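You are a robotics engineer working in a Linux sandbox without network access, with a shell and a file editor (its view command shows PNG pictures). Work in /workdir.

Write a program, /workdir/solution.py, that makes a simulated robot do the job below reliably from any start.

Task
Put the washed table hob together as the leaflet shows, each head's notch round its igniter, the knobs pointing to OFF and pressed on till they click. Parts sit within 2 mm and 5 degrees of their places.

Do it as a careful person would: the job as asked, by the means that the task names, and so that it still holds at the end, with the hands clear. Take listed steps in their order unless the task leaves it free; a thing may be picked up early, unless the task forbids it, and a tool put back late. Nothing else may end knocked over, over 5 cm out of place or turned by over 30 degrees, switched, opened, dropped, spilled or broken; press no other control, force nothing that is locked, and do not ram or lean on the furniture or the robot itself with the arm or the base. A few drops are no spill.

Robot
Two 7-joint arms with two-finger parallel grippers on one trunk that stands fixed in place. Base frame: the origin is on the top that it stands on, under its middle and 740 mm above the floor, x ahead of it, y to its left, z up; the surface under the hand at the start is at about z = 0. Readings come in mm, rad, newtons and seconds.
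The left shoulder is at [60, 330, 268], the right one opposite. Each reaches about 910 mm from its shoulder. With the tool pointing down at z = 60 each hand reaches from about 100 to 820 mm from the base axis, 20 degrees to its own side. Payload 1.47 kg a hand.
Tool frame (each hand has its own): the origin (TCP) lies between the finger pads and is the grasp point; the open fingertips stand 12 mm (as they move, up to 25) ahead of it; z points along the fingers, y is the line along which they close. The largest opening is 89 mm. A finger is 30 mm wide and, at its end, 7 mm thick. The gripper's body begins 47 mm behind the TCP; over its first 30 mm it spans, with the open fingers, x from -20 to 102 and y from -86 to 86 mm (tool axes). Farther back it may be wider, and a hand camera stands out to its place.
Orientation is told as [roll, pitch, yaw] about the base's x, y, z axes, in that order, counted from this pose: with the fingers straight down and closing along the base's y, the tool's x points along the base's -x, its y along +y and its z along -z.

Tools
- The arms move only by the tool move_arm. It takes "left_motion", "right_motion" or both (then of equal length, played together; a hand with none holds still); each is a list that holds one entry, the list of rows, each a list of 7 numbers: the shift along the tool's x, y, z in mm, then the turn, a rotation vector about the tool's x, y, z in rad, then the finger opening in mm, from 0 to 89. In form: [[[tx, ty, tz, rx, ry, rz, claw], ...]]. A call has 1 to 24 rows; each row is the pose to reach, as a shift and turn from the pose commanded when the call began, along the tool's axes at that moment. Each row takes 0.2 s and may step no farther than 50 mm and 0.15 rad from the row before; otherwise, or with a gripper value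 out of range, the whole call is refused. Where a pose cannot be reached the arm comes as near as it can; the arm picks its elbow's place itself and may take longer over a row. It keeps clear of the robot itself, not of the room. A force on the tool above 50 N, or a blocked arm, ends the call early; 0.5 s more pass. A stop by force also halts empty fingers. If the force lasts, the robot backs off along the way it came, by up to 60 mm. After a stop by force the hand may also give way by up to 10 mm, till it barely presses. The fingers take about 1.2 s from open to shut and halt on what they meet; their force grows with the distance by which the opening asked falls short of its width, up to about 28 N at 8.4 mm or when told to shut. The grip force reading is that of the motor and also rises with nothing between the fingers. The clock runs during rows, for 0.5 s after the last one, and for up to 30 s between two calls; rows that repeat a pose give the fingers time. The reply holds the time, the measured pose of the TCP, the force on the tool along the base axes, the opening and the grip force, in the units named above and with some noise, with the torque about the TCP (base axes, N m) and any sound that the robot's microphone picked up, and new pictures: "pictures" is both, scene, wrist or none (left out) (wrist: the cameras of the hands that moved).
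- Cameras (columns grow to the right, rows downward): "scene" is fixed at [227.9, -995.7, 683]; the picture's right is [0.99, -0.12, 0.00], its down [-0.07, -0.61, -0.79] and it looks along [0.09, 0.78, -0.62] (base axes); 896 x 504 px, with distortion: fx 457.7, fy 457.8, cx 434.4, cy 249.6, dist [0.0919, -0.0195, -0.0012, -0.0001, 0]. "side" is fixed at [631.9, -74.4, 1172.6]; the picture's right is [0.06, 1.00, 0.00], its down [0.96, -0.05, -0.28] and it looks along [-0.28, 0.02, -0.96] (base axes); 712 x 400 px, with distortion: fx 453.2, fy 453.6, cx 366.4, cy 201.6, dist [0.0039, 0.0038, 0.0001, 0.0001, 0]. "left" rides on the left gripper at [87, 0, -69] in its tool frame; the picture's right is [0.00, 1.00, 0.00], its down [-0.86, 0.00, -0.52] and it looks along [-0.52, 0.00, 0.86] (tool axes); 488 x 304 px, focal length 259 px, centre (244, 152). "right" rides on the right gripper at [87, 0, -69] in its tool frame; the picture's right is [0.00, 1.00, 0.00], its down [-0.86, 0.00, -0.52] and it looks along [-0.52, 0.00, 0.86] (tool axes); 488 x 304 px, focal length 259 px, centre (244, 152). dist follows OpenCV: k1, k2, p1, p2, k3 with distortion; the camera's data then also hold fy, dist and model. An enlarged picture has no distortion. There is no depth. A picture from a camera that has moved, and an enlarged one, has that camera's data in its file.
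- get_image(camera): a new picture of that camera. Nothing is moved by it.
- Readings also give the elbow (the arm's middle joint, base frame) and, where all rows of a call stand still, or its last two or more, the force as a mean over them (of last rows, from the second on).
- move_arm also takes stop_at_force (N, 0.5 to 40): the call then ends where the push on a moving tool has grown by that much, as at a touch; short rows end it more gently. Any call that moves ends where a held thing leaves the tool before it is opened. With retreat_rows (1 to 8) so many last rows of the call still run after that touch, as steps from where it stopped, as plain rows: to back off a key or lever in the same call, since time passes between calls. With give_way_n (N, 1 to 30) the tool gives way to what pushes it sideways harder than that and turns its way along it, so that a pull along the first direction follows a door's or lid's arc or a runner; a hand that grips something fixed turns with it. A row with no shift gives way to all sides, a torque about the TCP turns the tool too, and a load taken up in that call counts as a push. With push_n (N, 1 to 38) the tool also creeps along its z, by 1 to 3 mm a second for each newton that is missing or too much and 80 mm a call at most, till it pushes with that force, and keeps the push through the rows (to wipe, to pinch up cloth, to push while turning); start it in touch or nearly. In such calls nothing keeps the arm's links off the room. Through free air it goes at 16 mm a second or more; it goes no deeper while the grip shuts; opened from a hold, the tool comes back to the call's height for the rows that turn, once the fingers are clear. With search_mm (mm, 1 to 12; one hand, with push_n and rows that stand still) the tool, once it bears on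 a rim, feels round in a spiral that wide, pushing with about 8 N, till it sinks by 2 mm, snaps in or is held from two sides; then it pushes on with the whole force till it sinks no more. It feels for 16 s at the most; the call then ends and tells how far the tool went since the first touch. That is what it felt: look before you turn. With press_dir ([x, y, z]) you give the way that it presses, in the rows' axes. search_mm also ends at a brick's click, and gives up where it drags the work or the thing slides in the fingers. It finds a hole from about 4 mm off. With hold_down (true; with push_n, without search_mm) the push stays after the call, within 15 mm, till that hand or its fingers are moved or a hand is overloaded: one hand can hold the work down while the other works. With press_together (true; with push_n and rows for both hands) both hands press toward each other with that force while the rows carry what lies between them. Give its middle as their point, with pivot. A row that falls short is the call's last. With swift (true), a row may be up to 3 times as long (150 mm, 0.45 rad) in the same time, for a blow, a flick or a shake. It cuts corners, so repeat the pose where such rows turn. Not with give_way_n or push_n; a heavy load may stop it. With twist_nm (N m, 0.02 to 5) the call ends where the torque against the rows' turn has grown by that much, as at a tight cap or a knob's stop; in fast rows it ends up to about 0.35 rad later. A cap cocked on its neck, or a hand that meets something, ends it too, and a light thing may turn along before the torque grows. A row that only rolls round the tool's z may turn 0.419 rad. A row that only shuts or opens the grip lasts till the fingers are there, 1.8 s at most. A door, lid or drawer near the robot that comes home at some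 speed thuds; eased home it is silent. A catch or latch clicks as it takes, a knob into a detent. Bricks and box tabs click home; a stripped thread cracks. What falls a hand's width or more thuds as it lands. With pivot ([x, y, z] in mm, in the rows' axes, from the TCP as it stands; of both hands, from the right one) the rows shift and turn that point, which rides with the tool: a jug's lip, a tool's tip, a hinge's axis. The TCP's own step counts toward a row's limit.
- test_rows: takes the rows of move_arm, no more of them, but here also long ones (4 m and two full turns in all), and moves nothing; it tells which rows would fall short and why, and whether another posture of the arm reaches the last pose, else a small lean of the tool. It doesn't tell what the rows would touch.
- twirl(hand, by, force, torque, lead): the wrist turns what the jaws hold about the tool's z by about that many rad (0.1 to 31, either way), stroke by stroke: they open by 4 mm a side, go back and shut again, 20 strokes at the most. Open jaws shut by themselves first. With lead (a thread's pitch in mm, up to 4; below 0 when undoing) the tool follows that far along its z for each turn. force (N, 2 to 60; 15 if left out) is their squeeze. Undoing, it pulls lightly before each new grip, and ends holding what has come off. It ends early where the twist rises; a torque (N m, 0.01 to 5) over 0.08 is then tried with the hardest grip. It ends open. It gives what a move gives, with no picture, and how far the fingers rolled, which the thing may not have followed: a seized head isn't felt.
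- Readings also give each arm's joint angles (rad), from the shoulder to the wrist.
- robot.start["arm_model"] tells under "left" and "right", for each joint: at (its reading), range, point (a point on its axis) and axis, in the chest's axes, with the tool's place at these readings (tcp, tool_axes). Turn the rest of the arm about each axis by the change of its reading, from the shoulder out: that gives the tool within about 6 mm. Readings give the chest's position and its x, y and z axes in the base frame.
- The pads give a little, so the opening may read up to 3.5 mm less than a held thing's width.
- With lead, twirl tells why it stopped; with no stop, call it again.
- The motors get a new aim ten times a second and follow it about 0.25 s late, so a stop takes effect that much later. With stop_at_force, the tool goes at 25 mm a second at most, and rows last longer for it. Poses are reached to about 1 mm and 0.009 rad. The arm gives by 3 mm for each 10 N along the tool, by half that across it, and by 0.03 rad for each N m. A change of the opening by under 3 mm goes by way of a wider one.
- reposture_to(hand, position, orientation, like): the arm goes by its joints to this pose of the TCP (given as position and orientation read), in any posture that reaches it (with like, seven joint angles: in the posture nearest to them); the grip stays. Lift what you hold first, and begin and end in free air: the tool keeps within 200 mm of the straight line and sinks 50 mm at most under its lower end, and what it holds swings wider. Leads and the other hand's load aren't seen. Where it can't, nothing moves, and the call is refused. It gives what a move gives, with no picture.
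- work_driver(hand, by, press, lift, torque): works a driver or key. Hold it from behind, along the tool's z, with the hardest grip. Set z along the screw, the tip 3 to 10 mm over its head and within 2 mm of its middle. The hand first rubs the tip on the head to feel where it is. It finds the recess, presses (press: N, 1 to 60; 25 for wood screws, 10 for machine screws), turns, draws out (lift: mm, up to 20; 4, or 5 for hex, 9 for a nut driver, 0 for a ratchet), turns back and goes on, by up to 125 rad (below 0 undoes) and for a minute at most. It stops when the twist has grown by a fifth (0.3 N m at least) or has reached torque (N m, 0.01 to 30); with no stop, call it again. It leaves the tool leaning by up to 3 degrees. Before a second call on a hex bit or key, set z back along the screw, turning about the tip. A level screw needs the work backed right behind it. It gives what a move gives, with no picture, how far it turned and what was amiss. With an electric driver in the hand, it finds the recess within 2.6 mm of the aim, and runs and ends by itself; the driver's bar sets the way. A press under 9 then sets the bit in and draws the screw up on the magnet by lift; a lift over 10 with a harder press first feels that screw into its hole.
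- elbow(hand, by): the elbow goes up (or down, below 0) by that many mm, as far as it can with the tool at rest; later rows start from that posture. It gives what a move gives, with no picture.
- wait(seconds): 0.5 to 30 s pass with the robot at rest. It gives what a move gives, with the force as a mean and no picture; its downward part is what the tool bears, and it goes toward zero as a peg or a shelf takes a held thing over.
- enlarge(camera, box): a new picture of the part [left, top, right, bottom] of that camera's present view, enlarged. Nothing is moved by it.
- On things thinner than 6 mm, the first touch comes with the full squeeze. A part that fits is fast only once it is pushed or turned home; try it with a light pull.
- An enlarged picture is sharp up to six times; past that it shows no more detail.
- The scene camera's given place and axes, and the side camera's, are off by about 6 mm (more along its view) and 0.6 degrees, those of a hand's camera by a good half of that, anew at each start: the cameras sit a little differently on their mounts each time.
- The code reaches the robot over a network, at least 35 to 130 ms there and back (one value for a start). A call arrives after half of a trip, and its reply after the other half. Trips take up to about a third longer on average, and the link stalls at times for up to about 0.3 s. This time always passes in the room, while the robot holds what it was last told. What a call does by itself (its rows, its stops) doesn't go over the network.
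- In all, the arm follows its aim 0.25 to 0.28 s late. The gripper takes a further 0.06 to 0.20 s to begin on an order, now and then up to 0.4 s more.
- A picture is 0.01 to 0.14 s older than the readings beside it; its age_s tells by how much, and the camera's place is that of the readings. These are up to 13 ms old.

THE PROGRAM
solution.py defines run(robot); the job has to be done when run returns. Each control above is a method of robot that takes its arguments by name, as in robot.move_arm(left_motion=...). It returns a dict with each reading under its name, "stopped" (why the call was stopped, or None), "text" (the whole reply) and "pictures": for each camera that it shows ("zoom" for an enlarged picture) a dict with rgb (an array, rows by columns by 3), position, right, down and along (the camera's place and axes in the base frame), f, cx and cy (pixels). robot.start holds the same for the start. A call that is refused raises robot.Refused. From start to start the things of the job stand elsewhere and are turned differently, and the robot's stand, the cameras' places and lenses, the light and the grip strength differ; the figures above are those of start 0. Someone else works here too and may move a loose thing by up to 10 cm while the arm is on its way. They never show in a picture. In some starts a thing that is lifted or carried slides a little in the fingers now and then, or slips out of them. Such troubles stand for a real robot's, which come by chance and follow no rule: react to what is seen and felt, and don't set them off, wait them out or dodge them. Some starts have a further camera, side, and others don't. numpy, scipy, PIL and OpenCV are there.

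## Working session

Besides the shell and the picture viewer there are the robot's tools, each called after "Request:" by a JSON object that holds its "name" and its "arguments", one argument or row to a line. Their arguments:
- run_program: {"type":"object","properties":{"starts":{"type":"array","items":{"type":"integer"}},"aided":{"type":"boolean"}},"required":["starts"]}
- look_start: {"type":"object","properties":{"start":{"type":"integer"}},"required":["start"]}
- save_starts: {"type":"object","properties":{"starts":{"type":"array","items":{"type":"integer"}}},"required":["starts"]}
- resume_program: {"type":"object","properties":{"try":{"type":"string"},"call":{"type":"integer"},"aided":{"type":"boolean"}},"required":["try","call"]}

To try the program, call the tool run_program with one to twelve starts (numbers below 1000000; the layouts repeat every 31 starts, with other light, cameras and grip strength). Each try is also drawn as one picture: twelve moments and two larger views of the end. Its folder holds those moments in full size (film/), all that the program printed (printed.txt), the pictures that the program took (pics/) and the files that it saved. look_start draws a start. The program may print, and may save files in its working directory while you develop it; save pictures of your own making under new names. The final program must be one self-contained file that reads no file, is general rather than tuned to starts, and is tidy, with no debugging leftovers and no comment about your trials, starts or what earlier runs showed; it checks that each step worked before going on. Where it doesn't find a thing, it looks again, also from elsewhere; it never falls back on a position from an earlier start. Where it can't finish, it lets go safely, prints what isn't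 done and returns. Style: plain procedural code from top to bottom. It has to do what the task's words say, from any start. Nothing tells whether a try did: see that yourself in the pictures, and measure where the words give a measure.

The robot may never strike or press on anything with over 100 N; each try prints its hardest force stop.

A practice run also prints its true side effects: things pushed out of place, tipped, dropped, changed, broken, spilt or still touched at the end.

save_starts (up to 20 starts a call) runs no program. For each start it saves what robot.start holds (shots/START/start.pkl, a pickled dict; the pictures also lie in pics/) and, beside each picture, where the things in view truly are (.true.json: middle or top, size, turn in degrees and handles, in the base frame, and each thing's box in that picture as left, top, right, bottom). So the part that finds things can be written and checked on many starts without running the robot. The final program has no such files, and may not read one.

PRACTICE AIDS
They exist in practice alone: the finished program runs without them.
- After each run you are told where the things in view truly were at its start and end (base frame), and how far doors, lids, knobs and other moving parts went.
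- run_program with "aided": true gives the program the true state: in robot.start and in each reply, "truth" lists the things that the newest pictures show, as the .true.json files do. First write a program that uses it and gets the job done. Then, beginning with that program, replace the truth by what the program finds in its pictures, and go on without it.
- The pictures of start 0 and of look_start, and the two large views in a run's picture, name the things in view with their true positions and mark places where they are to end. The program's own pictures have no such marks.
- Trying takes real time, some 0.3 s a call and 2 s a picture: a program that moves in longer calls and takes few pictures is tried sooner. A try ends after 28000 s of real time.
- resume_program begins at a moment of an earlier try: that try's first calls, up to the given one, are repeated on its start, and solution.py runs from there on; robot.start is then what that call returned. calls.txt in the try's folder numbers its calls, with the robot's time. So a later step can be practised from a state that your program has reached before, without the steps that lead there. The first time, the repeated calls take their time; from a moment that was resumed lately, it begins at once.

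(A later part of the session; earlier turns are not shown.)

```bash
cd /workdir; cat src/c_vision.py src/d_finding.py
```

```text
# ------------------------------------------------------------------ vision

def camera_of(picture):
    return frame(picture["position"], Rotation.from_matrix(np.c_[picture["right"], picture["down"], picture["along"]]).as_matrix())


def plain_view(picture, camera, tint):
    """A picture made ready for use: its camera placed and its colour cast removed."""
    colour = (picture["rgb"] * tint).astype(np.float32)
    free = np.pad(np.ones(np.subtract(colour.shape[:2], 6), np.uint8), 3)
    return Record(camera=camera, colour=colour, smooth=cv2.GaussianBlur(colour, (0, 0), 0.7), free=free,
                  focal=picture["f"], middle=np.array([picture["cx"], picture["cy"]]) - 0.5, fields={})


def make_view(shot):
    """The view of a hand camera's shot, with the fingers masked."""
    view = plain_view(shot.picture, shot.tool @ shot.arm.mount, shot.arm.tint)
    view.arm, clear = shot.arm, np.ones_like(view.free)
    for side in (-1, 1):
        levels = project(view, placed(shot.tool, finger_points(shot.width) * (1, side, 1))).reshape(-1, 6, 2)
        for pair in zip(levels, levels[1:]):
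            cv2.fillConvexPoly(clear, cv2.convexHull(np.vstack(pair).astype(np.int32)), 0)
    rim = 7 if shot.arm.calibrated else 37
    view.free *= cv2.erode(clear, np.ones((rim, rim), np.uint8))
    return view


def wood_tint(views):
    """Channel gains that give the table top, which fills most of the work area, its usual colour."""
    spots = lattice(np.arange(0, 560, 10), span(400, 10), [0])
    rgb = np.vstack([free_pixels(view, spots) for view in views]) + 1
    wood = rgb[(rgb[:, 0] > 1.3 * rgb[:, 2]) & (rgb[:, 1] > np.percentile(rgb[:, 1], 20))]
    return np.array([1.24, 1.0, 0.69]) / np.median(wood / wood[:, 1:2], axis=0) if len(wood) > 50 else np.ones(3)


def project(view, points):
    local = (points - view.camera[:3, 3]) @ view.camera[:3, :3]
    return local[..., :2] / np.maximum(local[..., 2:], 5.0) * view.focal + view.middle


def pick_pixels(image, pixels):
    columns = np.clip(np.rint(pixels[..., 0]), 0, image.shape[1] - 1).astype(int)
    rows = np.clip(np.rint(pixels[..., 1]), 0, image.shape[0] - 1).astype(int)
    return image[rows, columns]


def free_pixels(view, points):
    """The colours at those of the points that the picture shows."""
    pixels = project(view, points)
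    return pick_pixels(view.smooth, pixels)[pick_pixels(view.free, pixels) > 0]


def pixels_per_mm(view, where):
    return view.focal / max((where[:3, 3] - view.camera[:3, 3]) @ view.camera[:3, 2], 30.0)


def edge_field(colour, blur):
    """Edge directions as complex numbers of doubled angle, near 1 in size at any clear edge."""
    level = cv2.GaussianBlur(np.log(colour + 20), (0, 0), blur)
    slope = cv2.Sobel(level, -1, 1, 0, scale=1 / 8) + 1j * cv2.Sobel(level, -1, 0, 1, scale=1 / 8)
    return ((slope ** 2).sum(2) / ((abs(slope) ** 2).sum(2) + (0.035 / blur) ** 2)).astype(np.complex64)


def edge_match(views, edges, poses, grain):
    """For each pose, how well the edges lie on edges of the pictures (up to 1), at a grain in mm."""
    total, count = np.zeros(len(poses)), np.zeros(len(poses))
    for view in views:
        blur = round(max(0.7, 0.5 * grain * pixels_per_mm(view, poses[len(poses) // 2])), 1)
        if blur not in view.fields:
            view.fields[blur] = edge_field(view.colour, blur)
        for start in range(0, len(poses), 2000):
            some = slice(start, start + 2000)
            pixels = project(view, placed(poses[some], edges[:, :3]))
            along = (project(view, placed(poses[some], edges[:, :3] + edges[:, 3:])) - pixels) @ (1, 1j)
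            seen = pick_pixels(view.free, pixels)
            match = -(pick_pixels(view.fields[blur], pixels) * np.conj(along) ** 2).real / (abs(along) ** 2 + 1e-9)
            total[some] += (match * seen).sum(1)
            count[some] += seen.sum(1)
    return total / np.maximum(count, 0.6 * len(edges))


def edges_in_sight(form, where, view):
    """The edge points that the shape's own body does not hide from the camera."""
    points = form.edges[:, :3]
    rays = between(where, view.camera)[:3, 3] - points
    steps = points[:, None] + (rays / np.linalg.norm(rays, axis=1)[:, None])[:, None] * np.r_[0.6, 1:70][None, :, None]
    hidden = np.zeros(steps.shape[:2], bool)
    for x, y, inner, outer, bottom, top in form.tubes:
        radius, z = np.hypot(steps[..., 0] - x, steps[..., 1] - y), steps[..., 2]
        hidden |= (radius > inner + 0.1) & (radius < outer - 0.1) & (z > bottom + 0.1) & (z < top - 0.1)
    for inside, low, high in form.blocks:
        local = placed(np.linalg.inv(inside), steps)
        hidden |= ((local > np.add(low, 0.1)) & (local < np.add(high, -0.1))).all(2)
    return form.edges[~hidden.any(1)]


def rims_in_sight(form, where, view):
    """The visible parts of the shape's round edges, which stay the same however it is turned."""
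    edges = edges_in_sight(form, where, view)
    return edges[(abs((edges[:, :2] * edges[:, 3:5]).sum(1)) < 1e-6) & (edges[:, 5] == 0)]


def trace_edges(view, form, where, reach):
    """Looks across each visible edge point for a step in colour, at most reach mm away."""
    edges = edges_in_sight(form, where, view)
    pixels = project(view, placed(where, edges[:, :3]))
    seen = pick_pixels(view.free, pixels) > 0
    edges, pixels = edges[seen], pixels[seen]
    if not len(edges):
        return None
    along = project(view, placed(where, edges[:, :3] + 0.1 * edges[:, 3:])) - pixels
    along /= np.linalg.norm(along, axis=1)[:, None] + 1e-9
    across = along[:, ::-1] * (-1, 1)
    scale = pixels_per_mm(view, where @ pose(edges[:, :3].mean(0)))
    width = max(reach * scale, 1.5)
    offsets = span(width + 1, 0.25)
    lines = (pixels[:, None] + across[:, None] * offsets[:, None]).astype(np.float32)
    profile = sum(cv2.remap(view.smooth, lines + np.float32(k * along[:, None]), None, cv2.INTER_CUBIC)
                  for k in (-1, 0, 1)) / 3
    level = np.log(np.maximum(profile, 0) + 20)
    step, offsets = np.linalg.norm(level[:, 4:] - level[:, :-4], axis=2), offsets[2:-2]
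    peak = np.zeros(step.shape, bool)
    peak[:, 1:-1] = (step[:, 1:-1] >= step[:, 2:]) & (step[:, 1:-1] > step[:, :-2]) & (step[:, 1:-1] > 0.035)
    merit = np.sqrt(step) * peak * np.exp(-0.85 * (offsets / width) ** 2)
    found = merit.max(1) > 0
    slope = np.linalg.norm(profile[:, 4:] - profile[:, :-4], axis=2)
    steepest = (slope * (abs(offsets - offsets[merit.argmax(1), None]) <= 1.0)).argmax(1)
    targets = pixels + across * offsets[steepest, None]
    return Record(points=edges[found, :3], targets=targets[found], across=across[found], scale=scale, total=len(edges))


def align(form, views, pose_for, spread, reaches):
    """Finds the values, each within about its spread of 0, for which pose_for(values, view) fits all views.

    Gives the values and the share of the visible edge points that then lie on an edge."""
    spread = np.array(spread, float)
    scaled = np.zeros(len(spread))
    for reach in reaches:
        traces = [(view, trace_edges(view, form, pose_for(scaled * spread, view), reach)) for view in views]
        traces = [(view, trace) for view, trace in traces if trace]
        if not traces:
            return scaled * spread, 0.0

        def misses(values):
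            return np.concatenate([
                ((project(view, placed(pose_for(values * spread, view), t.points)) - t.targets) * t.across).sum(1)
                / np.hypot(1, 0.15 * t.scale) for view, t in traces])

        softness = max(0.5, reach / 2)

        def costs(values):
            miss = misses(values)
            return np.r_[np.sign(miss) * softness * np.sqrt(np.log1p((miss / softness) ** 2)), values]

        scaled = least_squares(costs, scaled, max_nfev=8).x
    return scaled * spread, (abs(misses(scaled)) < 0.8).sum() / max(sum(t.total for _, t in traces), 45)


def fit(form, views, guess, spread, reaches=(2.0, 1.2, 0.7, 0.5)):
    """The pose near guess that fits best, and its quality; spread bounds each shift and turn."""
    values, quality = align(form, views, lambda values, _: guess @ twist(values), spread, reaches)
    return guess @ twist(values), quality


def colours(view, where, points):
    """Brightness and blueness (below 0 for warm colours) of the picture at a shape's points."""
    rgb = free_pixels(view, placed(where, points[:, :3]))
    if len(rgb) < 0.3 * len(points):
        return np.full(1, np.nan), np.full(1, np.nan)
    return rgb.mean(1), (rgb[:, 2] - rgb[:, 0]) / (rgb[:, 2] + rgb[:, 0] + 10)


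def round_things(view, forms, floor):
    """Places on the level floor where the picture shows the circles of each shape: (match, shape, pose)."""
    grain, eye = 2.0, view.camera[:3, 3]
    reach = 1.2 * (eye[2] - floor) + 100
    corner = np.maximum(eye[:2] - reach, (-150, -950))
    columns, rows = ((np.minimum(eye[:2] + reach, (880, 950)) - corner) / grain).astype(int)
    ground = corner + lattice(np.arange(rows), np.arange(columns))[:, ::-1] * grain
    sharp = cv2.GaussianBlur(view.colour, (0, 0), max(0.1, 0.3 * grain * view.focal / (eye[2] - floor)))
    planes, found = {}, []
    for form in forms:
        total, count = 0, 0
        for radius, z in form.circles:
            if z not in planes:
                pixels = project(view, np.c_[ground, np.full(len(ground), floor + z)])
                pixels = pixels.reshape(rows, columns, 2).astype(np.float32)
                free = cv2.remap(view.free, pixels, None, cv2.INTER_NEAREST).astype(np.float32)
                planes[z] = edge_field(cv2.remap(sharp, pixels, None, cv2.INTER_LINEAR), 0.7) * free, free
            field, free = planes[z]
            spot = span(radius + 2 * grain, grain)
            spot = spot[None] + 1j * spot[:, None]
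            band = np.maximum(0, 1 - abs(abs(spot) - radius) / grain)
            kernel = band / band.sum() * spot ** 2 / (abs(spot) ** 2 + 1e-9)
            total += cv2.filter2D(field.real.copy(), -1, kernel.real) + cv2.filter2D(field.imag.copy(), -1, kernel.imag)
            count += cv2.filter2D(free, -1, band / band.sum())
        match = total / np.maximum(count, 0.8 * len(form.circles))
        peaks = np.flatnonzero((match > 0.4) & (match == cv2.dilate(match, np.ones((15, 15), np.uint8))))
        for index in peaks[np.argsort(-match.flat[peaks])][:8]:
            found.append((float(match.flat[index]), form, pose((*ground[index], floor))))
    return found


# ----------------------------------------------------------------- finding

def looks_right(view, form, where):
    """Whether the colours at that pose are those of the shape's kind."""
    radius = form.radius
    body, core = {
        "dish": ((radius - 14, 3), (radius - 24, 3)),
        "head": ((radius - 5, 19), (4, 24)),
        "ring": ((radius - 4.5, 12), (radius - 6, 12)),
        "cap": ((0.7 * radius, 14), (7, 15)),
        "support": ((radius - 3, 8.5), (radius + 10, 0)),
        "knob": ((12, 14), (radius + 16, 0)),
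        "seat": ((radius - 7, 10), (5, 5)),
    }[form.kind]
    light, blue = colours(view, where, hoop(*body))
    ratio = np.median(light) / np.median(colours(view, where, hoop(*core))[0])
    if form.kind == "dish":
        return np.percentile(blue, 75) > -0.04
    if form.kind == "ring":
        return np.median(blue) < -0.39
    if form.kind in ("head", "seat"):
        return ratio > 1.8 and np.median(blue) > -0.3
    if form.kind == "cap":
        around = np.percentile(colours(view, where, hoop(radius + 14, 0))[0], 70) if where[2, 3] < 30 else 150
        return 0.45 < ratio < 1.6 and np.median(light) < 0.8 * around and np.median(blue) > -0.3
    return ratio < 0.75 and np.median(blue) < 0.03


def on_wood(view, form, where):
    blue = colours(view, where, hoop(form.radius + 14, 0))[1]
    return np.mean((blue < -0.15) & (blue > -0.42)) > 0.45


def turned_to_fit(form, views, where, grain, limit=np.pi):
    """The pose turned about its axis, by limit at most, so that the shape's marks fit the pictures."""
    if not form.period:
        return where
    poses = np.array([where @ pose(yaw=angle) for angle in span(min(limit, form.period / 2), 2 * DEG)])
    merit = edge_match(views, form.marks, poses, grain)
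    if form.kind == "knob":
        for view in views:
            pixels = project(view, placed(poses, rods([(4, 0, 28), (14, 0, 28)])[:, :3]))
            light = np.percentile(pick_pixels(view.smooth, pixels).mean(-1), 25, axis=1)
            merit += light / (light.max() + 1)
    return poses[merit.argmax()]


def behind_leaflet(view, leaflet, where):
    """Whether the line of sight to that pose passes through the leaflet's face."""
    if leaflet is None:
        return False
    eye, goal = placed(np.linalg.inv(leaflet), np.array([view.camera[:3, 3], where[:3, 3]]))
    before, after = (1.37 * (point[0] + 96) - point[2] for point in (eye, goal))
    hit = eye + (goal - eye) * before / (before - after)
    return before * after < 0 and abs(hit[1]) < 215 and hit[2] < 275


def sightings(view, forms, leaflet=None, floor=0.0):
    """The parts that the picture shows standing upright on the table, or on the hob's plate."""
    found = []
    for match, form, where in round_things(view, forms, floor):
        if match < 0.5 or not looks_right(view, form, where) or behind_leaflet(view, leaflet, where):
            continue
        if floor or on_wood(view, form, where):
            where = turned_to_fit(form, [view], where, 1.5)
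            where, quality = fit(form, [view], where, (2, 2, 0.01, 1e-4, 1e-4, 0.05), (2.5, 2))
            found.append(Record(form=form, where=where, merit=(match + quality) / 2))
    return found


def pooled(seen):
    """Merges the sightings of several pictures to one for each place, the surest first."""
    for one in seen:
        others = [o.merit for o in seen if o.form is one.form and apart(o.where, one.where) < 18]
        one.weight = one.merit + 0.04 * min(len(others) - 1, 2)
    kept = []
    for one in sorted(seen, key=lambda one: -one.weight):
        if all(apart(one.where, other.where) > 0.8 * max(one.form.radius, other.form.radius) + 8 for other in kept):
            kept.append(one)
    return kept


def find_hob(views):
    """Swings the hob's outline round each seat that the pictures show; None if it fits nowhere."""
    form, seats, best = hob_shape(), [seat_shape(size) for size in SEATS], (0.4, None)
    for view in views:
        for match, seat, where in round_things(view, seats, PLATE_Z):
            if match > 0.6 and looks_right(view, seat, where):
                back = np.linalg.inv(pose((*SEATS[seat.size], PLATE_Z)))
                poses = np.array([where @ pose(yaw=angle) @ back for angle in np.arange(0, TURN, 1.5 * DEG)])
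                merit = edge_match([view], form.top, poses, 4.0)
                best = max(best, (merit.max(), poses[merit.argmax()]), key=lambda pair: pair[0])
    return best[1]


def find_leaflet(views):
    """The pose at which the leaflet's border lies on edges and its face on paper; None if there is none."""
    form = leaflet_shape()
    poses = np.array([pose((x, y, 0), yaw) for x, y, yaw in
                      lattice(640 + span(156, 12), span(480, 12), span(18, 3) * DEG)])
    margin = rods([(-88, -198, 13), (-88, 198, 13), (88, 198, 254), (88, -198, 254), (-88, -198, 13)])[:, :3]
    paper, count = np.zeros(len(poses)), np.zeros(len(poses))
    for view in views:
        red, _, blue = cv2.split(cv2.GaussianBlur(view.colour, (0, 0), 2))
        pale = ((blue - red) / (blue + red + 10) > -0.17) & (red > 70)
        pixels = project(view, placed(poses, margin))
        paper += pick_pixels(pale * view.free, pixels).sum(1)
        count += pick_pixels(view.free, pixels).sum(1)
    poses = poses[paper > 0.7 * np.maximum(count, 16)]
    if not len(poses):
        return None
    merit = edge_match(views, form.top, poses, 12.0)
    return poses[merit.argmax()] if merit.max() > 0.3 else None
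```

```bash
cd /workdir; cat src/g_survey.py src/g_tumbled.py
```

```text
# ------------------------------------------------------------------ survey

# Where an arm looks down from: distance and bearing from its shoulder, camera height.
FIRST_LOOKS = ((410, -50, 540), (410, 5, 540), (400, 60, 520))
MORE_LOOKS = ((260, -85, 480), (270, -20, 480), (260, 100, 480), (520, -25, 480), (520, 30, 480), (260, 40, 480))

# From where a camera looks at the hob to be calibrated: wrist roll and distance.
STATIONS = ((70, 250), (110, 140), (150, 140), (210, 250), (250, 140), (290, 140),
            (250, 250), (180, 140), (120, 140), (90, 250))


def look_down(world, arm, looks):
    """Pictures of the table from those of the places that the arm can reach."""
    for distance, bearing, height in looks:
        point = arm.shoulder * (1, 1, 0) + distance * pose(yaw=bearing * DEG * arm.side)[:3, 0]
        if look_at(world, arm, point, height, (31, 20)):
            yield shoot(arm)


def calibrate(world):
    """Measures the hob and the true mounts of both hand cameras together; True if the pictures agree."""
    form, close = hob_shape(), []
    for arm in world.arms:
        wide = []
        for size, (roll, distance) in zip(list(SEATS) * 5, STATIONS):
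            seat, spindle = (placed(world.hob, np.array([(*spots[size], 70.0)]))[0] for spots in (SEATS, SPINDLES))
            far = distance > 200
            if len(wide) < 6 and look_at(world, arm, (seat + spindle) / 2 if far else seat, distance, roll=roll * DEG):
                wide.append(shoot(arm))
                close += [shoot_close(arm, seat, 42)] + ([shoot_close(arm, spindle, 32)] if far else [])
        if len(wide) < 2:
            return False
        adjust(world, form, [arm], wide, (12, 8, 5, 3, 2, 1.5))
        arm.calibrated = True
    return adjust(world, form, world.arms, close, (3, 2, 1.2, 0.7, 0.5)) > 0.45


def adjust(world, form, arms, shots, reaches):
    """Shifts the hob's pose and these arms' camera mounts so that the shots fit best; gives the quality."""
    first = {arm.name: 3 + 6 * k for k, arm in enumerate(arms)}

    def hob_for(values):
        return world.hob @ pose((values[0], values[1], 0), values[2])

    def pose_for(values, view):
        return view.camera @ between(view.camera @ twist(values[first[view.arm.name]:]), hob_for(values))

    spread = (8, 8, 0.04) + (5, 5, 5, 0.008, 0.008, 0.008) * len(arms)
    values, quality = align(form, [make_view(shot) for shot in shots], pose_for, spread, reaches)
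    world.hob = hob_for(values)
    for arm in arms:
        arm.mount = arm.mount @ twist(values[first[arm.name]:])
    return quality


def note_parts(world, shots):
    """Gives every loose part that the shots show its place, on the table or on the hob's plate."""
    loose = [part for part in world.parts if not part.done and part.held is None]
    forms = list({id(part.form): part.form for part in loose}.values())
    seen = []
    for view in map(make_view, shots):
        seen += [one for one in sightings(view, forms, world.leaflet) if not over_hob(world, one.where, -10)]
        if any(part.lifts for part in loose):
            seen += [one for one in sightings(view, [part.form for part in loose if part.lifts], None, PLATE_Z)
                     if over_hob(world, one.where, 0)
                     and all(apart(one.where, world.hob @ pose((*spot, 0))) > 14 for spot in SEATS.values())]
    seen = [one for one in pooled(seen) if one.weight > 0.55
            and sum(form is one.form and apart(one.where, place) < 15 for form, place in world.empty) < 2
            and not any(part.done and part.form is one.form and apart(one.where, part.where) < 25 for part in world.parts)]
    for form in forms:
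        takers = [part for part in loose if part.form is form]
        for one in [one for one in seen if one.form is form][:len(takers)]:
            part = min(takers, key=lambda part: 150 if part.where is None else apart(part.where, one.where))
            takers = [other for other in takers if other is not part]
            if part.where is None or (one.weight > 0.65 and 12 < apart(part.where, one.where) < 150):
                part.where = one.where


def stack_at(world, where):
    """The parts that are at that place, from the bottom up."""
    return [part for part in world.parts if part.where is not None and apart(part.where, where) < 15]


def over_hob(world, where, margin):
    x, y = between(world.hob, where)[:2, 3]
    return abs(x) < 175 + margin and abs(y) < 115 + margin


def survey(world):
    """Finds the hob, the leaflet and the parts, and calibrates the cameras; False if the hob isn't found."""
    shots = []
    for looks in (FIRST_LOOKS, MORE_LOOKS):
        for arm in world.arms:
            new = list(look_down(world, arm, looks))
            if new and looks is FIRST_LOOKS:
                arm.tint = wood_tint([make_view(shot) for shot in new])
            shots += new
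        views = [make_view(shot) for shot in shots]
        if world.leaflet is None:
            world.leaflet = find_leaflet(views)
        if world.hob is None:
            world.hob = find_hob(views)
            if world.hob is not None and not calibrate(world):
                world.hob = None
        if world.hob is not None:
            note_parts(world, shots)
            if world.leaflet is not None and all(part.where is not None for part in world.parts):
                break
    if world.leaflet is not None:
        views = [make_view(shot) for shot in shots]
        world.leaflet = fit(leaflet_shape(), views, world.leaflet, (8, 8, 0.01, 1e-4, 1e-4, 0.04), (14, 9, 5, 3))[0]
    return world.hob is not None


# ------------------------------------------------------------ fallen parts

def paint_of(view, kind):
    """Which pixels have the colour of that kind of part, or of the table."""
    red, green, blue = cv2.split(view.smooth)
    hue = (blue - red) / (blue + red + 10)
    wood = green[(abs(hue + 0.28) < 0.08) & (green > 0.65 * red) & (view.free > 0)]
    light = green / np.percentile(wood if wood.size > 0.15 * green.size else np.minimum(green, 150), 65)
    mask = {"table": (abs(hue + 0.28) < 0.07) & (light > 0.55),
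            "dish": (hue > -0.1) & (light < 0.8),
            "head": (hue > -0.22) & (light > 0.55),
            "ring": (hue < -0.39) & (green > 0.55 * red),
            "cap": (light < 0.45) | ((hue > -0.2) & (light < 0.9))}.get(kind, (light < 0.5) & (green > 0.6 * red))
    return mask.astype(np.float32)


def unexplained(world, view, kind):
    """The view with the edges of all known things masked out, and the kind's colour where they do not account for it."""
    free, weight = view.free.copy(), np.ones(view.free.shape, np.float32)

    def pixels_of(points):
        return project(view, points).clip(-3000, 3000).astype(np.int32)

    known = [(part.form, part.where) for part in world.parts if part.where is not None]
    for form, where in known:
        if form.kind != "support":
            cv2.fillConvexPoly(weight, cv2.convexHull(pixels_of(placed(where, form.edges[:, :3]))), 0.5)
    for form, where in known + [(hob_shape(), world.hob)]:
        for pixel in pixels_of(placed(where, edges_in_sight(form, where, view)[:, :3])).tolist():
            cv2.circle(free, pixel, 3, 0, -1)
    if world.leaflet is not None:
        cv2.fillConvexPoly(weight, cv2.convexHull(pixels_of(placed(world.leaflet, leaflet_shape().top[:, :3]))), 0.0)
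    return Record(**{**vars(view), "free": free}), cv2.GaussianBlur(paint_of(view, kind) * weight, (0, 0), 1.0)


def tilts(step, most):
    """Turns that spread the z axis evenly over all directions up to most from the vertical."""
    index = np.arange(int(TURN * (1 - np.cos(most)) / step ** 2) + 1)
    angle = np.arccos(1 - (1 - np.cos(most)) * index / index[-1])
    return [twist([0, 0, 0, a * np.cos(2.4 * k), a * np.sin(2.4 * k), 0]) for k, a in zip(index, angle)]


def resting_places(maps, spots, points):
    """The spots, each raised till the points round it rest on one of the height maps."""
    cells = ((spots[:, None] + points)[..., :2] - MAP_CORNER) / CELL
    floor, top = ((pick_pixels(heights, cells) - points[:, 2]).max(1) for heights in maps)
    places = np.vstack([np.c_[spots[:, :2], floor], np.c_[spots[:, :2], top][top > floor + 5]])
    return places[places[:, 2] < 140]


def fallen_sightings(world, form, view):
    """Poses round the middle of the picture at which it may show the part, lying any way up."""
    large, (bare, paint) = form.radius > 40, unexplained(world, view, form.kind)
    peaks = cv2.dilate(paint, np.ones((3, 3), np.uint8))
    eye, ray = view.camera[:3, 3], view.camera[:3, 2]
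    near = eye - ray * eye[2] / ray[2]
    spots = near + lattice(span(260, 4), span(260, 4), [0])
    spots = spots[pick_pixels(view.free, project(view, spots + 20 * UP)) > 0]
    maps = [height_maps(world, [0], without, True)[0] for without in (world.parts, ())]
    found = []
    for turn in tilts(9 * DEG, 75 * DEG) if large else tilts(16 * DEG, np.pi):
        turn = turn @ pose((0, 0, -form.core[1]))
        core, around = placed(turn, hoop(*form.core, count=14)[:, :3]), hoop(form.radius + 9, 0, count=10)[:, :3]
        if large:
            around = placed(turn, np.vstack([around, around * (form.circles[1][0] - 10) / (form.radius + 9)]))
        body = placed(turn, form.edges[:, :3])
        body = np.vstack([placed(turn, hoop(form.radius - 3, form.core[1] - 3, count=12)[:, :3]), body[body[:, 2].argmin()]])
        places = resting_places(maps, spots, body)
        pixels = project(view, places[:, None] + core)
        seen = pick_pixels(view.free, pixels)
        colour = (pick_pixels(peaks, pixels) * seen).sum(1) / np.maximum(seen.sum(1), 10)
        places, colour = places[colour > 0.45], colour[colour > 0.45]
        if len(places):
            colour -= pick_pixels(paint, project(view, places[:, None] + around)).mean(1)
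            poses = shifted(turn, places)
            rims = rims_in_sight(form, pose(near) @ turn, view)
            merit = edge_match([bare], rims[::len(rims) // 30], poses, 4.0) + 0.6 * colour
            merit -= 0.25 * (abs(turn[2, 2]) < 0.55 and form.kind != "knob")
            found += [Record(form=form, where=poses[k], merit=merit[k]) for k in np.argsort(-merit)[:4] if merit[k] > 0.8]
    return pooled(found)


def distinct(found, count, angle):
    """The best poses of a list of (merit, pose) that differ from each other by that angle."""
    kept = []
    for _, where in sorted(found, key=lambda pair: -pair[0]):
        if len(kept) < count and all(np.linalg.norm(untwist(between(other, where))[3:]) > angle for other in kept):
            kept.append(where)
    return kept


def trial_poses(form, guess, spins):
    """For each way that a part near guess may be turned, the stack of poses in which it may then be."""
    large = form.radius > 40
    places = core_of(form, guess) + lattice(span(12, 3), span(12, 3), span(12, 3))
    for turn in tilts(6 * DEG, 80 * DEG) if large else tilts(13 * DEG, np.pi):
        if not large or tilt(between(guess, turn)) < 25 * DEG:
            for angle in spins:
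                spun = turn @ pose((0, 0, -form.core[1]), angle)
                above = places[places[:, 2] + placed(spun, form.edges[:, :3])[:, 2].min() > -3]
                if len(above):
                    yield shifted(spun, above)


def fit_freely(form, views, start):
    where = fit(form, views, start, (3, 3, 3, 0.12, 0.12, 0.1), (3.0, 2.0))[0]
    return fit(form, views, where, (2, 2, 2, 0.06, 0.06, 0.1), (1.5, 1.0, 0.7, 0.5))


def fit_round_part(form, views, guess):
    """Poses and qualities of the ways in which the edges of a round part fit close pictures."""
    found = []
    for poses in trial_poses(form, guess, [0]):
        rims = [rims_in_sight(form, poses[0], view) for view in views]
        merit = sum(edge_match([view], some[::len(some) // 40 or 1], poses, 3.0) for view, some in zip(views, rims))
        found.append((merit.max(), poses[merit.argmax()]))
    return [fit_freely(form, views, turned_to_fit(form, views, start, 2.0)) for start in distinct(found, 8, 15 * DEG)]


def fit_knob(form, views, guess):
    """The same for a knob, which rests on its base, on the side or an end of its fin, or on its top."""
    middle, fits = middle_of(form, guess), []
    places = lattice(middle[0] + span(14, 2), middle[1] + span(14, 2), [PLATE_Z * (middle[2] > 45)])
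    paints = [cv2.dilate(paint_of(view, form.kind), np.ones((7, 7), np.uint8)) for view in views]
    for about_x, about_y in ((0, 0), (125, 0), (0, 92), (0, -92), (180, 0)):
        turn, found = twist([0, 0, 0, about_x * DEG, about_y * DEG, 0]) @ pose((0, 0, -form.height / 2)), []
        turn = raised(turn, -placed(turn, form.edges[:, :3])[:, 2].min())
        for angle in np.arange(0, TURN, 10 * DEG):
            poses, merit = shifted(pose(yaw=angle) @ turn, places), 0
            for view, paint in zip(views, paints):
                edges = edges_in_sight(form, poses[len(poses) // 2], view)[::3]
                merit += edge_match([view], edges, poses, 2.0)
                merit += 1.2 * pick_pixels(paint, project(view, placed(poses, edges[:, :3]))).mean(1)
            found.append((merit.max(), poses[merit.argmax()]))
        fits += [fit_freely(form, views, start) for start in distinct(found, 3, 15 * DEG)]
    return fits


def fit_support(form, views, guess):
    """The same for a pan support, by its outline: all its points must fall on black."""
    gaps, points, found, fits = [], form.edges[:, :3], [], []
    for view in views:
        scale = pixels_per_mm(view, guess)
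        paint = cv2.morphologyEx(paint_of(view, form.kind), cv2.MORPH_CLOSE, np.ones((int(4 * scale),) * 2, np.uint8))
        gaps.append(cv2.distanceTransform((1 - paint).astype(np.uint8), cv2.DIST_L2, 5) / scale)

    def misses(values, start):
        pixels = [project(view, placed(start @ twist(values), points)) for view in views]
        return np.concatenate([map_coordinates(gap, at.T[::-1], order=1, mode="nearest") for gap, at in zip(gaps, pixels)])

    few = points[np.linspace(0, len(points) - 1, 60).astype(int)]
    for poses in trial_poses(form, guess, np.arange(0, form.period, 5 / form.radius)):
        middle, miss = poses[len(poses) // 2], 0
        for view, gap in zip(views, gaps):
            offsets = project(view, placed(middle, few)) - project(view, middle[:3, 3])
            miss += np.minimum(pick_pixels(gap, project(view, poses[:, None, :3, 3]) + offsets), 5).mean(1)
        found.append((-miss.min(), poses[miss.argmin()]))
    for start in distinct(found, 10, 10 * DEG):
        result = least_squares(misses, np.zeros(6), args=(start,), loss="cauchy", f_scale=1.5, max_nfev=25,
                               x_scale=np.repeat([1, 1 / form.radius], 3))
        fits.append((start @ twist(result.x), np.mean(np.exp(-result.fun / 0.5))))
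    return fits


def right_face_up(form, views, where):
    """A ring or cap has the same outline either way up: the ring's slots and the cap's spigot tell which it is."""
    other = where @ twist([0, 0, 2 * form.core[1], np.pi, 0, 0])
    upright, flipped = (where, other) if where[2, 2] > 0 else (other, where)
    if form.kind == "cap":
        spigot = edge_match(views, hoop(form.radius - 12.7, 0), shifted(flipped, lattice(*[span(1, 1)] * 3)), 0.5)
        return flipped if spigot.max() > 0.4 else upright
    lights = [colours(view, upright, hoop(form.radius - 3, form.height, count=240))[0] for view in views]
    slots = [np.mean(abs(light - np.roll(light, 4))) / light.mean() for light in lights]
    return flipped if max(slots) < 0.15 else upright


def lying_pose(form, views, guess):
    """How a part near guess lies, by close pictures from two sides; None if they do not show it."""
    method, least = {"knob": (fit_knob, 0.47), "support": (fit_support, 0.72)}.get(form.kind, (fit_round_part, 0.58))
    where, quality = max(method(form, views, guess), key=lambda result: result[1], default=(None, 0))
    if quality < least:
        return None
    return right_face_up(form, views, where) if form.kind in ("ring", "cap") else where


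def inspect(world, part, guess):
    """Looks closely from two sides at what lies at guess; gives its pose if it is that part, else None."""
    form, middle, views = part.form, middle_of(part.form, guess), []
    part.where = guess
    for arm in nearest_first(world, middle):
        for roll in (130, 230):
            if len(views) < 2 and any(look_at(world, arm, middle, distance, (15, 0, 31), roll * DEG) for distance in (190, 240)):
                views.append(make_view(shoot_close(arm, middle, form.radius + 25)))
    part.where = None
    where = lying_pose(form, views, guess) if views else None
    if where is None or any(other.form is form for other in stack_at(world, where)):
        return None
    if over_hob(world, pose(middle_of(form, where)), -5) and middle_of(form, where)[2] < PLATE_Z:
        return None
    if tilt(where) < 4 * DEG and where[2, 3] < 4:
        return pose(where[:3, 3] * (1, 1, 0), heading(where))
    return where


def nearest_first(world, point):
    return sorted(world.arms, key=lambda arm: np.linalg.norm(point[:2] - arm.shoulder[:2]))


def look_round(world, point):
    """Pictures of one place from several sides."""
    near, far = nearest_first(world, point)
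    for arm, roll, leans in ((near, 180, (31, 15, 0)), (near, 90, (15, 31, 0)), (near, 270, (15, 31, 0)), (far, 180, (15, 31, 0))):
        if look_at(world, arm, point * (1, 1, 0), 360, leans, roll * DEG):
            yield shoot(arm)


def lose(part, arm=None):
    """Notes that the part is not where it was thought to be; one that has left the arm's fingers is adrift."""
    part.last_seen, part.adrift = part.where, arm is not None
    if part.adrift:
        part.last_seen, arm.load = arm.tool @ part.held, None
    part.where = part.held = None


def look_for(world, part):
    """Looks for a lost part round the place where it was last seen, then all over the table; True if it is found.

    A part that has been lifted may lie any way up, so it gets a close look even if it seems to stand."""
    point = part.last_seen[:3, 3]
    if part.lifts and not part.adrift:
        part.where = inspect(world, part, part.last_seen)
        if part.where is not None:
            return True
    searches = [look_round(world, point)]
    searches += [look_down(world, arm, looks) for looks in (FIRST_LOOKS, MORE_LOOKS) for arm in nearest_first(world, point)]
    for search in searches:
        shots = []
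        for shot in search:
            shots.append(shot)
            note_parts(world, [shot])
            if part.where is not None:
                guess = part.where
                where = inspect(world, part, guess) if part.lifts else None
                part.where = guess if where is None else where
                return True
        seen = [one for shot in shots for one in fallen_sightings(world, part.form, make_view(shot))]
        for one in pooled(seen)[:6]:
            part.where = inspect(world, part, one.where) if one.weight > 0.95 else None
            if part.where is not None:
                return True
    return False


# ------------------------------------------------------------- moved parts

def scene_view(world):
    """The view of the fixed camera with the robot masked, taken as an enlargement since that has no distortion."""
    robot = world.arms[0].robot
    rows, columns = robot.start["pictures"]["scene"]["rgb"].shape[:2]
    picture = robot.enlarge(camera="scene", box=[0, 0, columns, rows])["pictures"]["zoom"]
    view = plain_view(picture, camera_of(picture), np.ones(3))
    view.middle += world.scene_shift
    cube = lattice(*[(-1, 1)] * 3)
    for arm in world.arms:
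        joints = [arm.shoulder * (1, 1, 0), arm.shoulder, arm.elbow, arm.tool[:3, 3] - 250 * arm.tool[:3, 2]]
        links = [np.vstack([a + half * cube, b + half * cube]) for a, b, half in zip(joints, joints[1:], (55, 90, 90))]
        for points in (*links, placed(arm.tool, hand_points(89))):
            cv2.fillConvexPoly(view.free, cv2.convexHull(project(view, points).astype(np.int32)), 0)
    view.smooth *= wood_tint([view])
    return view


def bareness(view, parts, shifts):
    """For each part and each shift in pixels, the share of its place at which the picture shows bare table."""
    table = paint_of(view, "table") * view.free
    places = [project(view, placed(part.where, hoop(*part.form.core)[:, :3])) for part in parts]
    return np.array([pick_pixels(table, pixels + shifts[:, None]).mean(1) for pixels in places])


def align_scene(world):
    """Finds the shift of the fixed camera's picture that puts the known parts in their places."""
    shifts, known = lattice(span(20, 1), span(20, 1)), [part for part in world.parts if part.where is not None]
    if known:
        world.scene_shift = shifts[bareness(scene_view(world), known, shifts).sum(0).argmin()]


def track_others(world, target, views):
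    """Looks for a part, tall enough to be hit by a load, that the views show to be gone; True if there was one."""
    for part in world.parts:
        if part is not target and not part.done and part.where is not None and part.form.height > 20 and part.alarms < 2:
            for view in views:
                play = max(7 * pixels_per_mm(view, part.where), 3.0)
                if bareness(view, [part], play * lattice(span(1, 0.125), span(1, 0.125))).min() > 0.38:
                    part.alarms += 1
                    lose(part)
                    look_for(world, part)
                    return True
    return False
```

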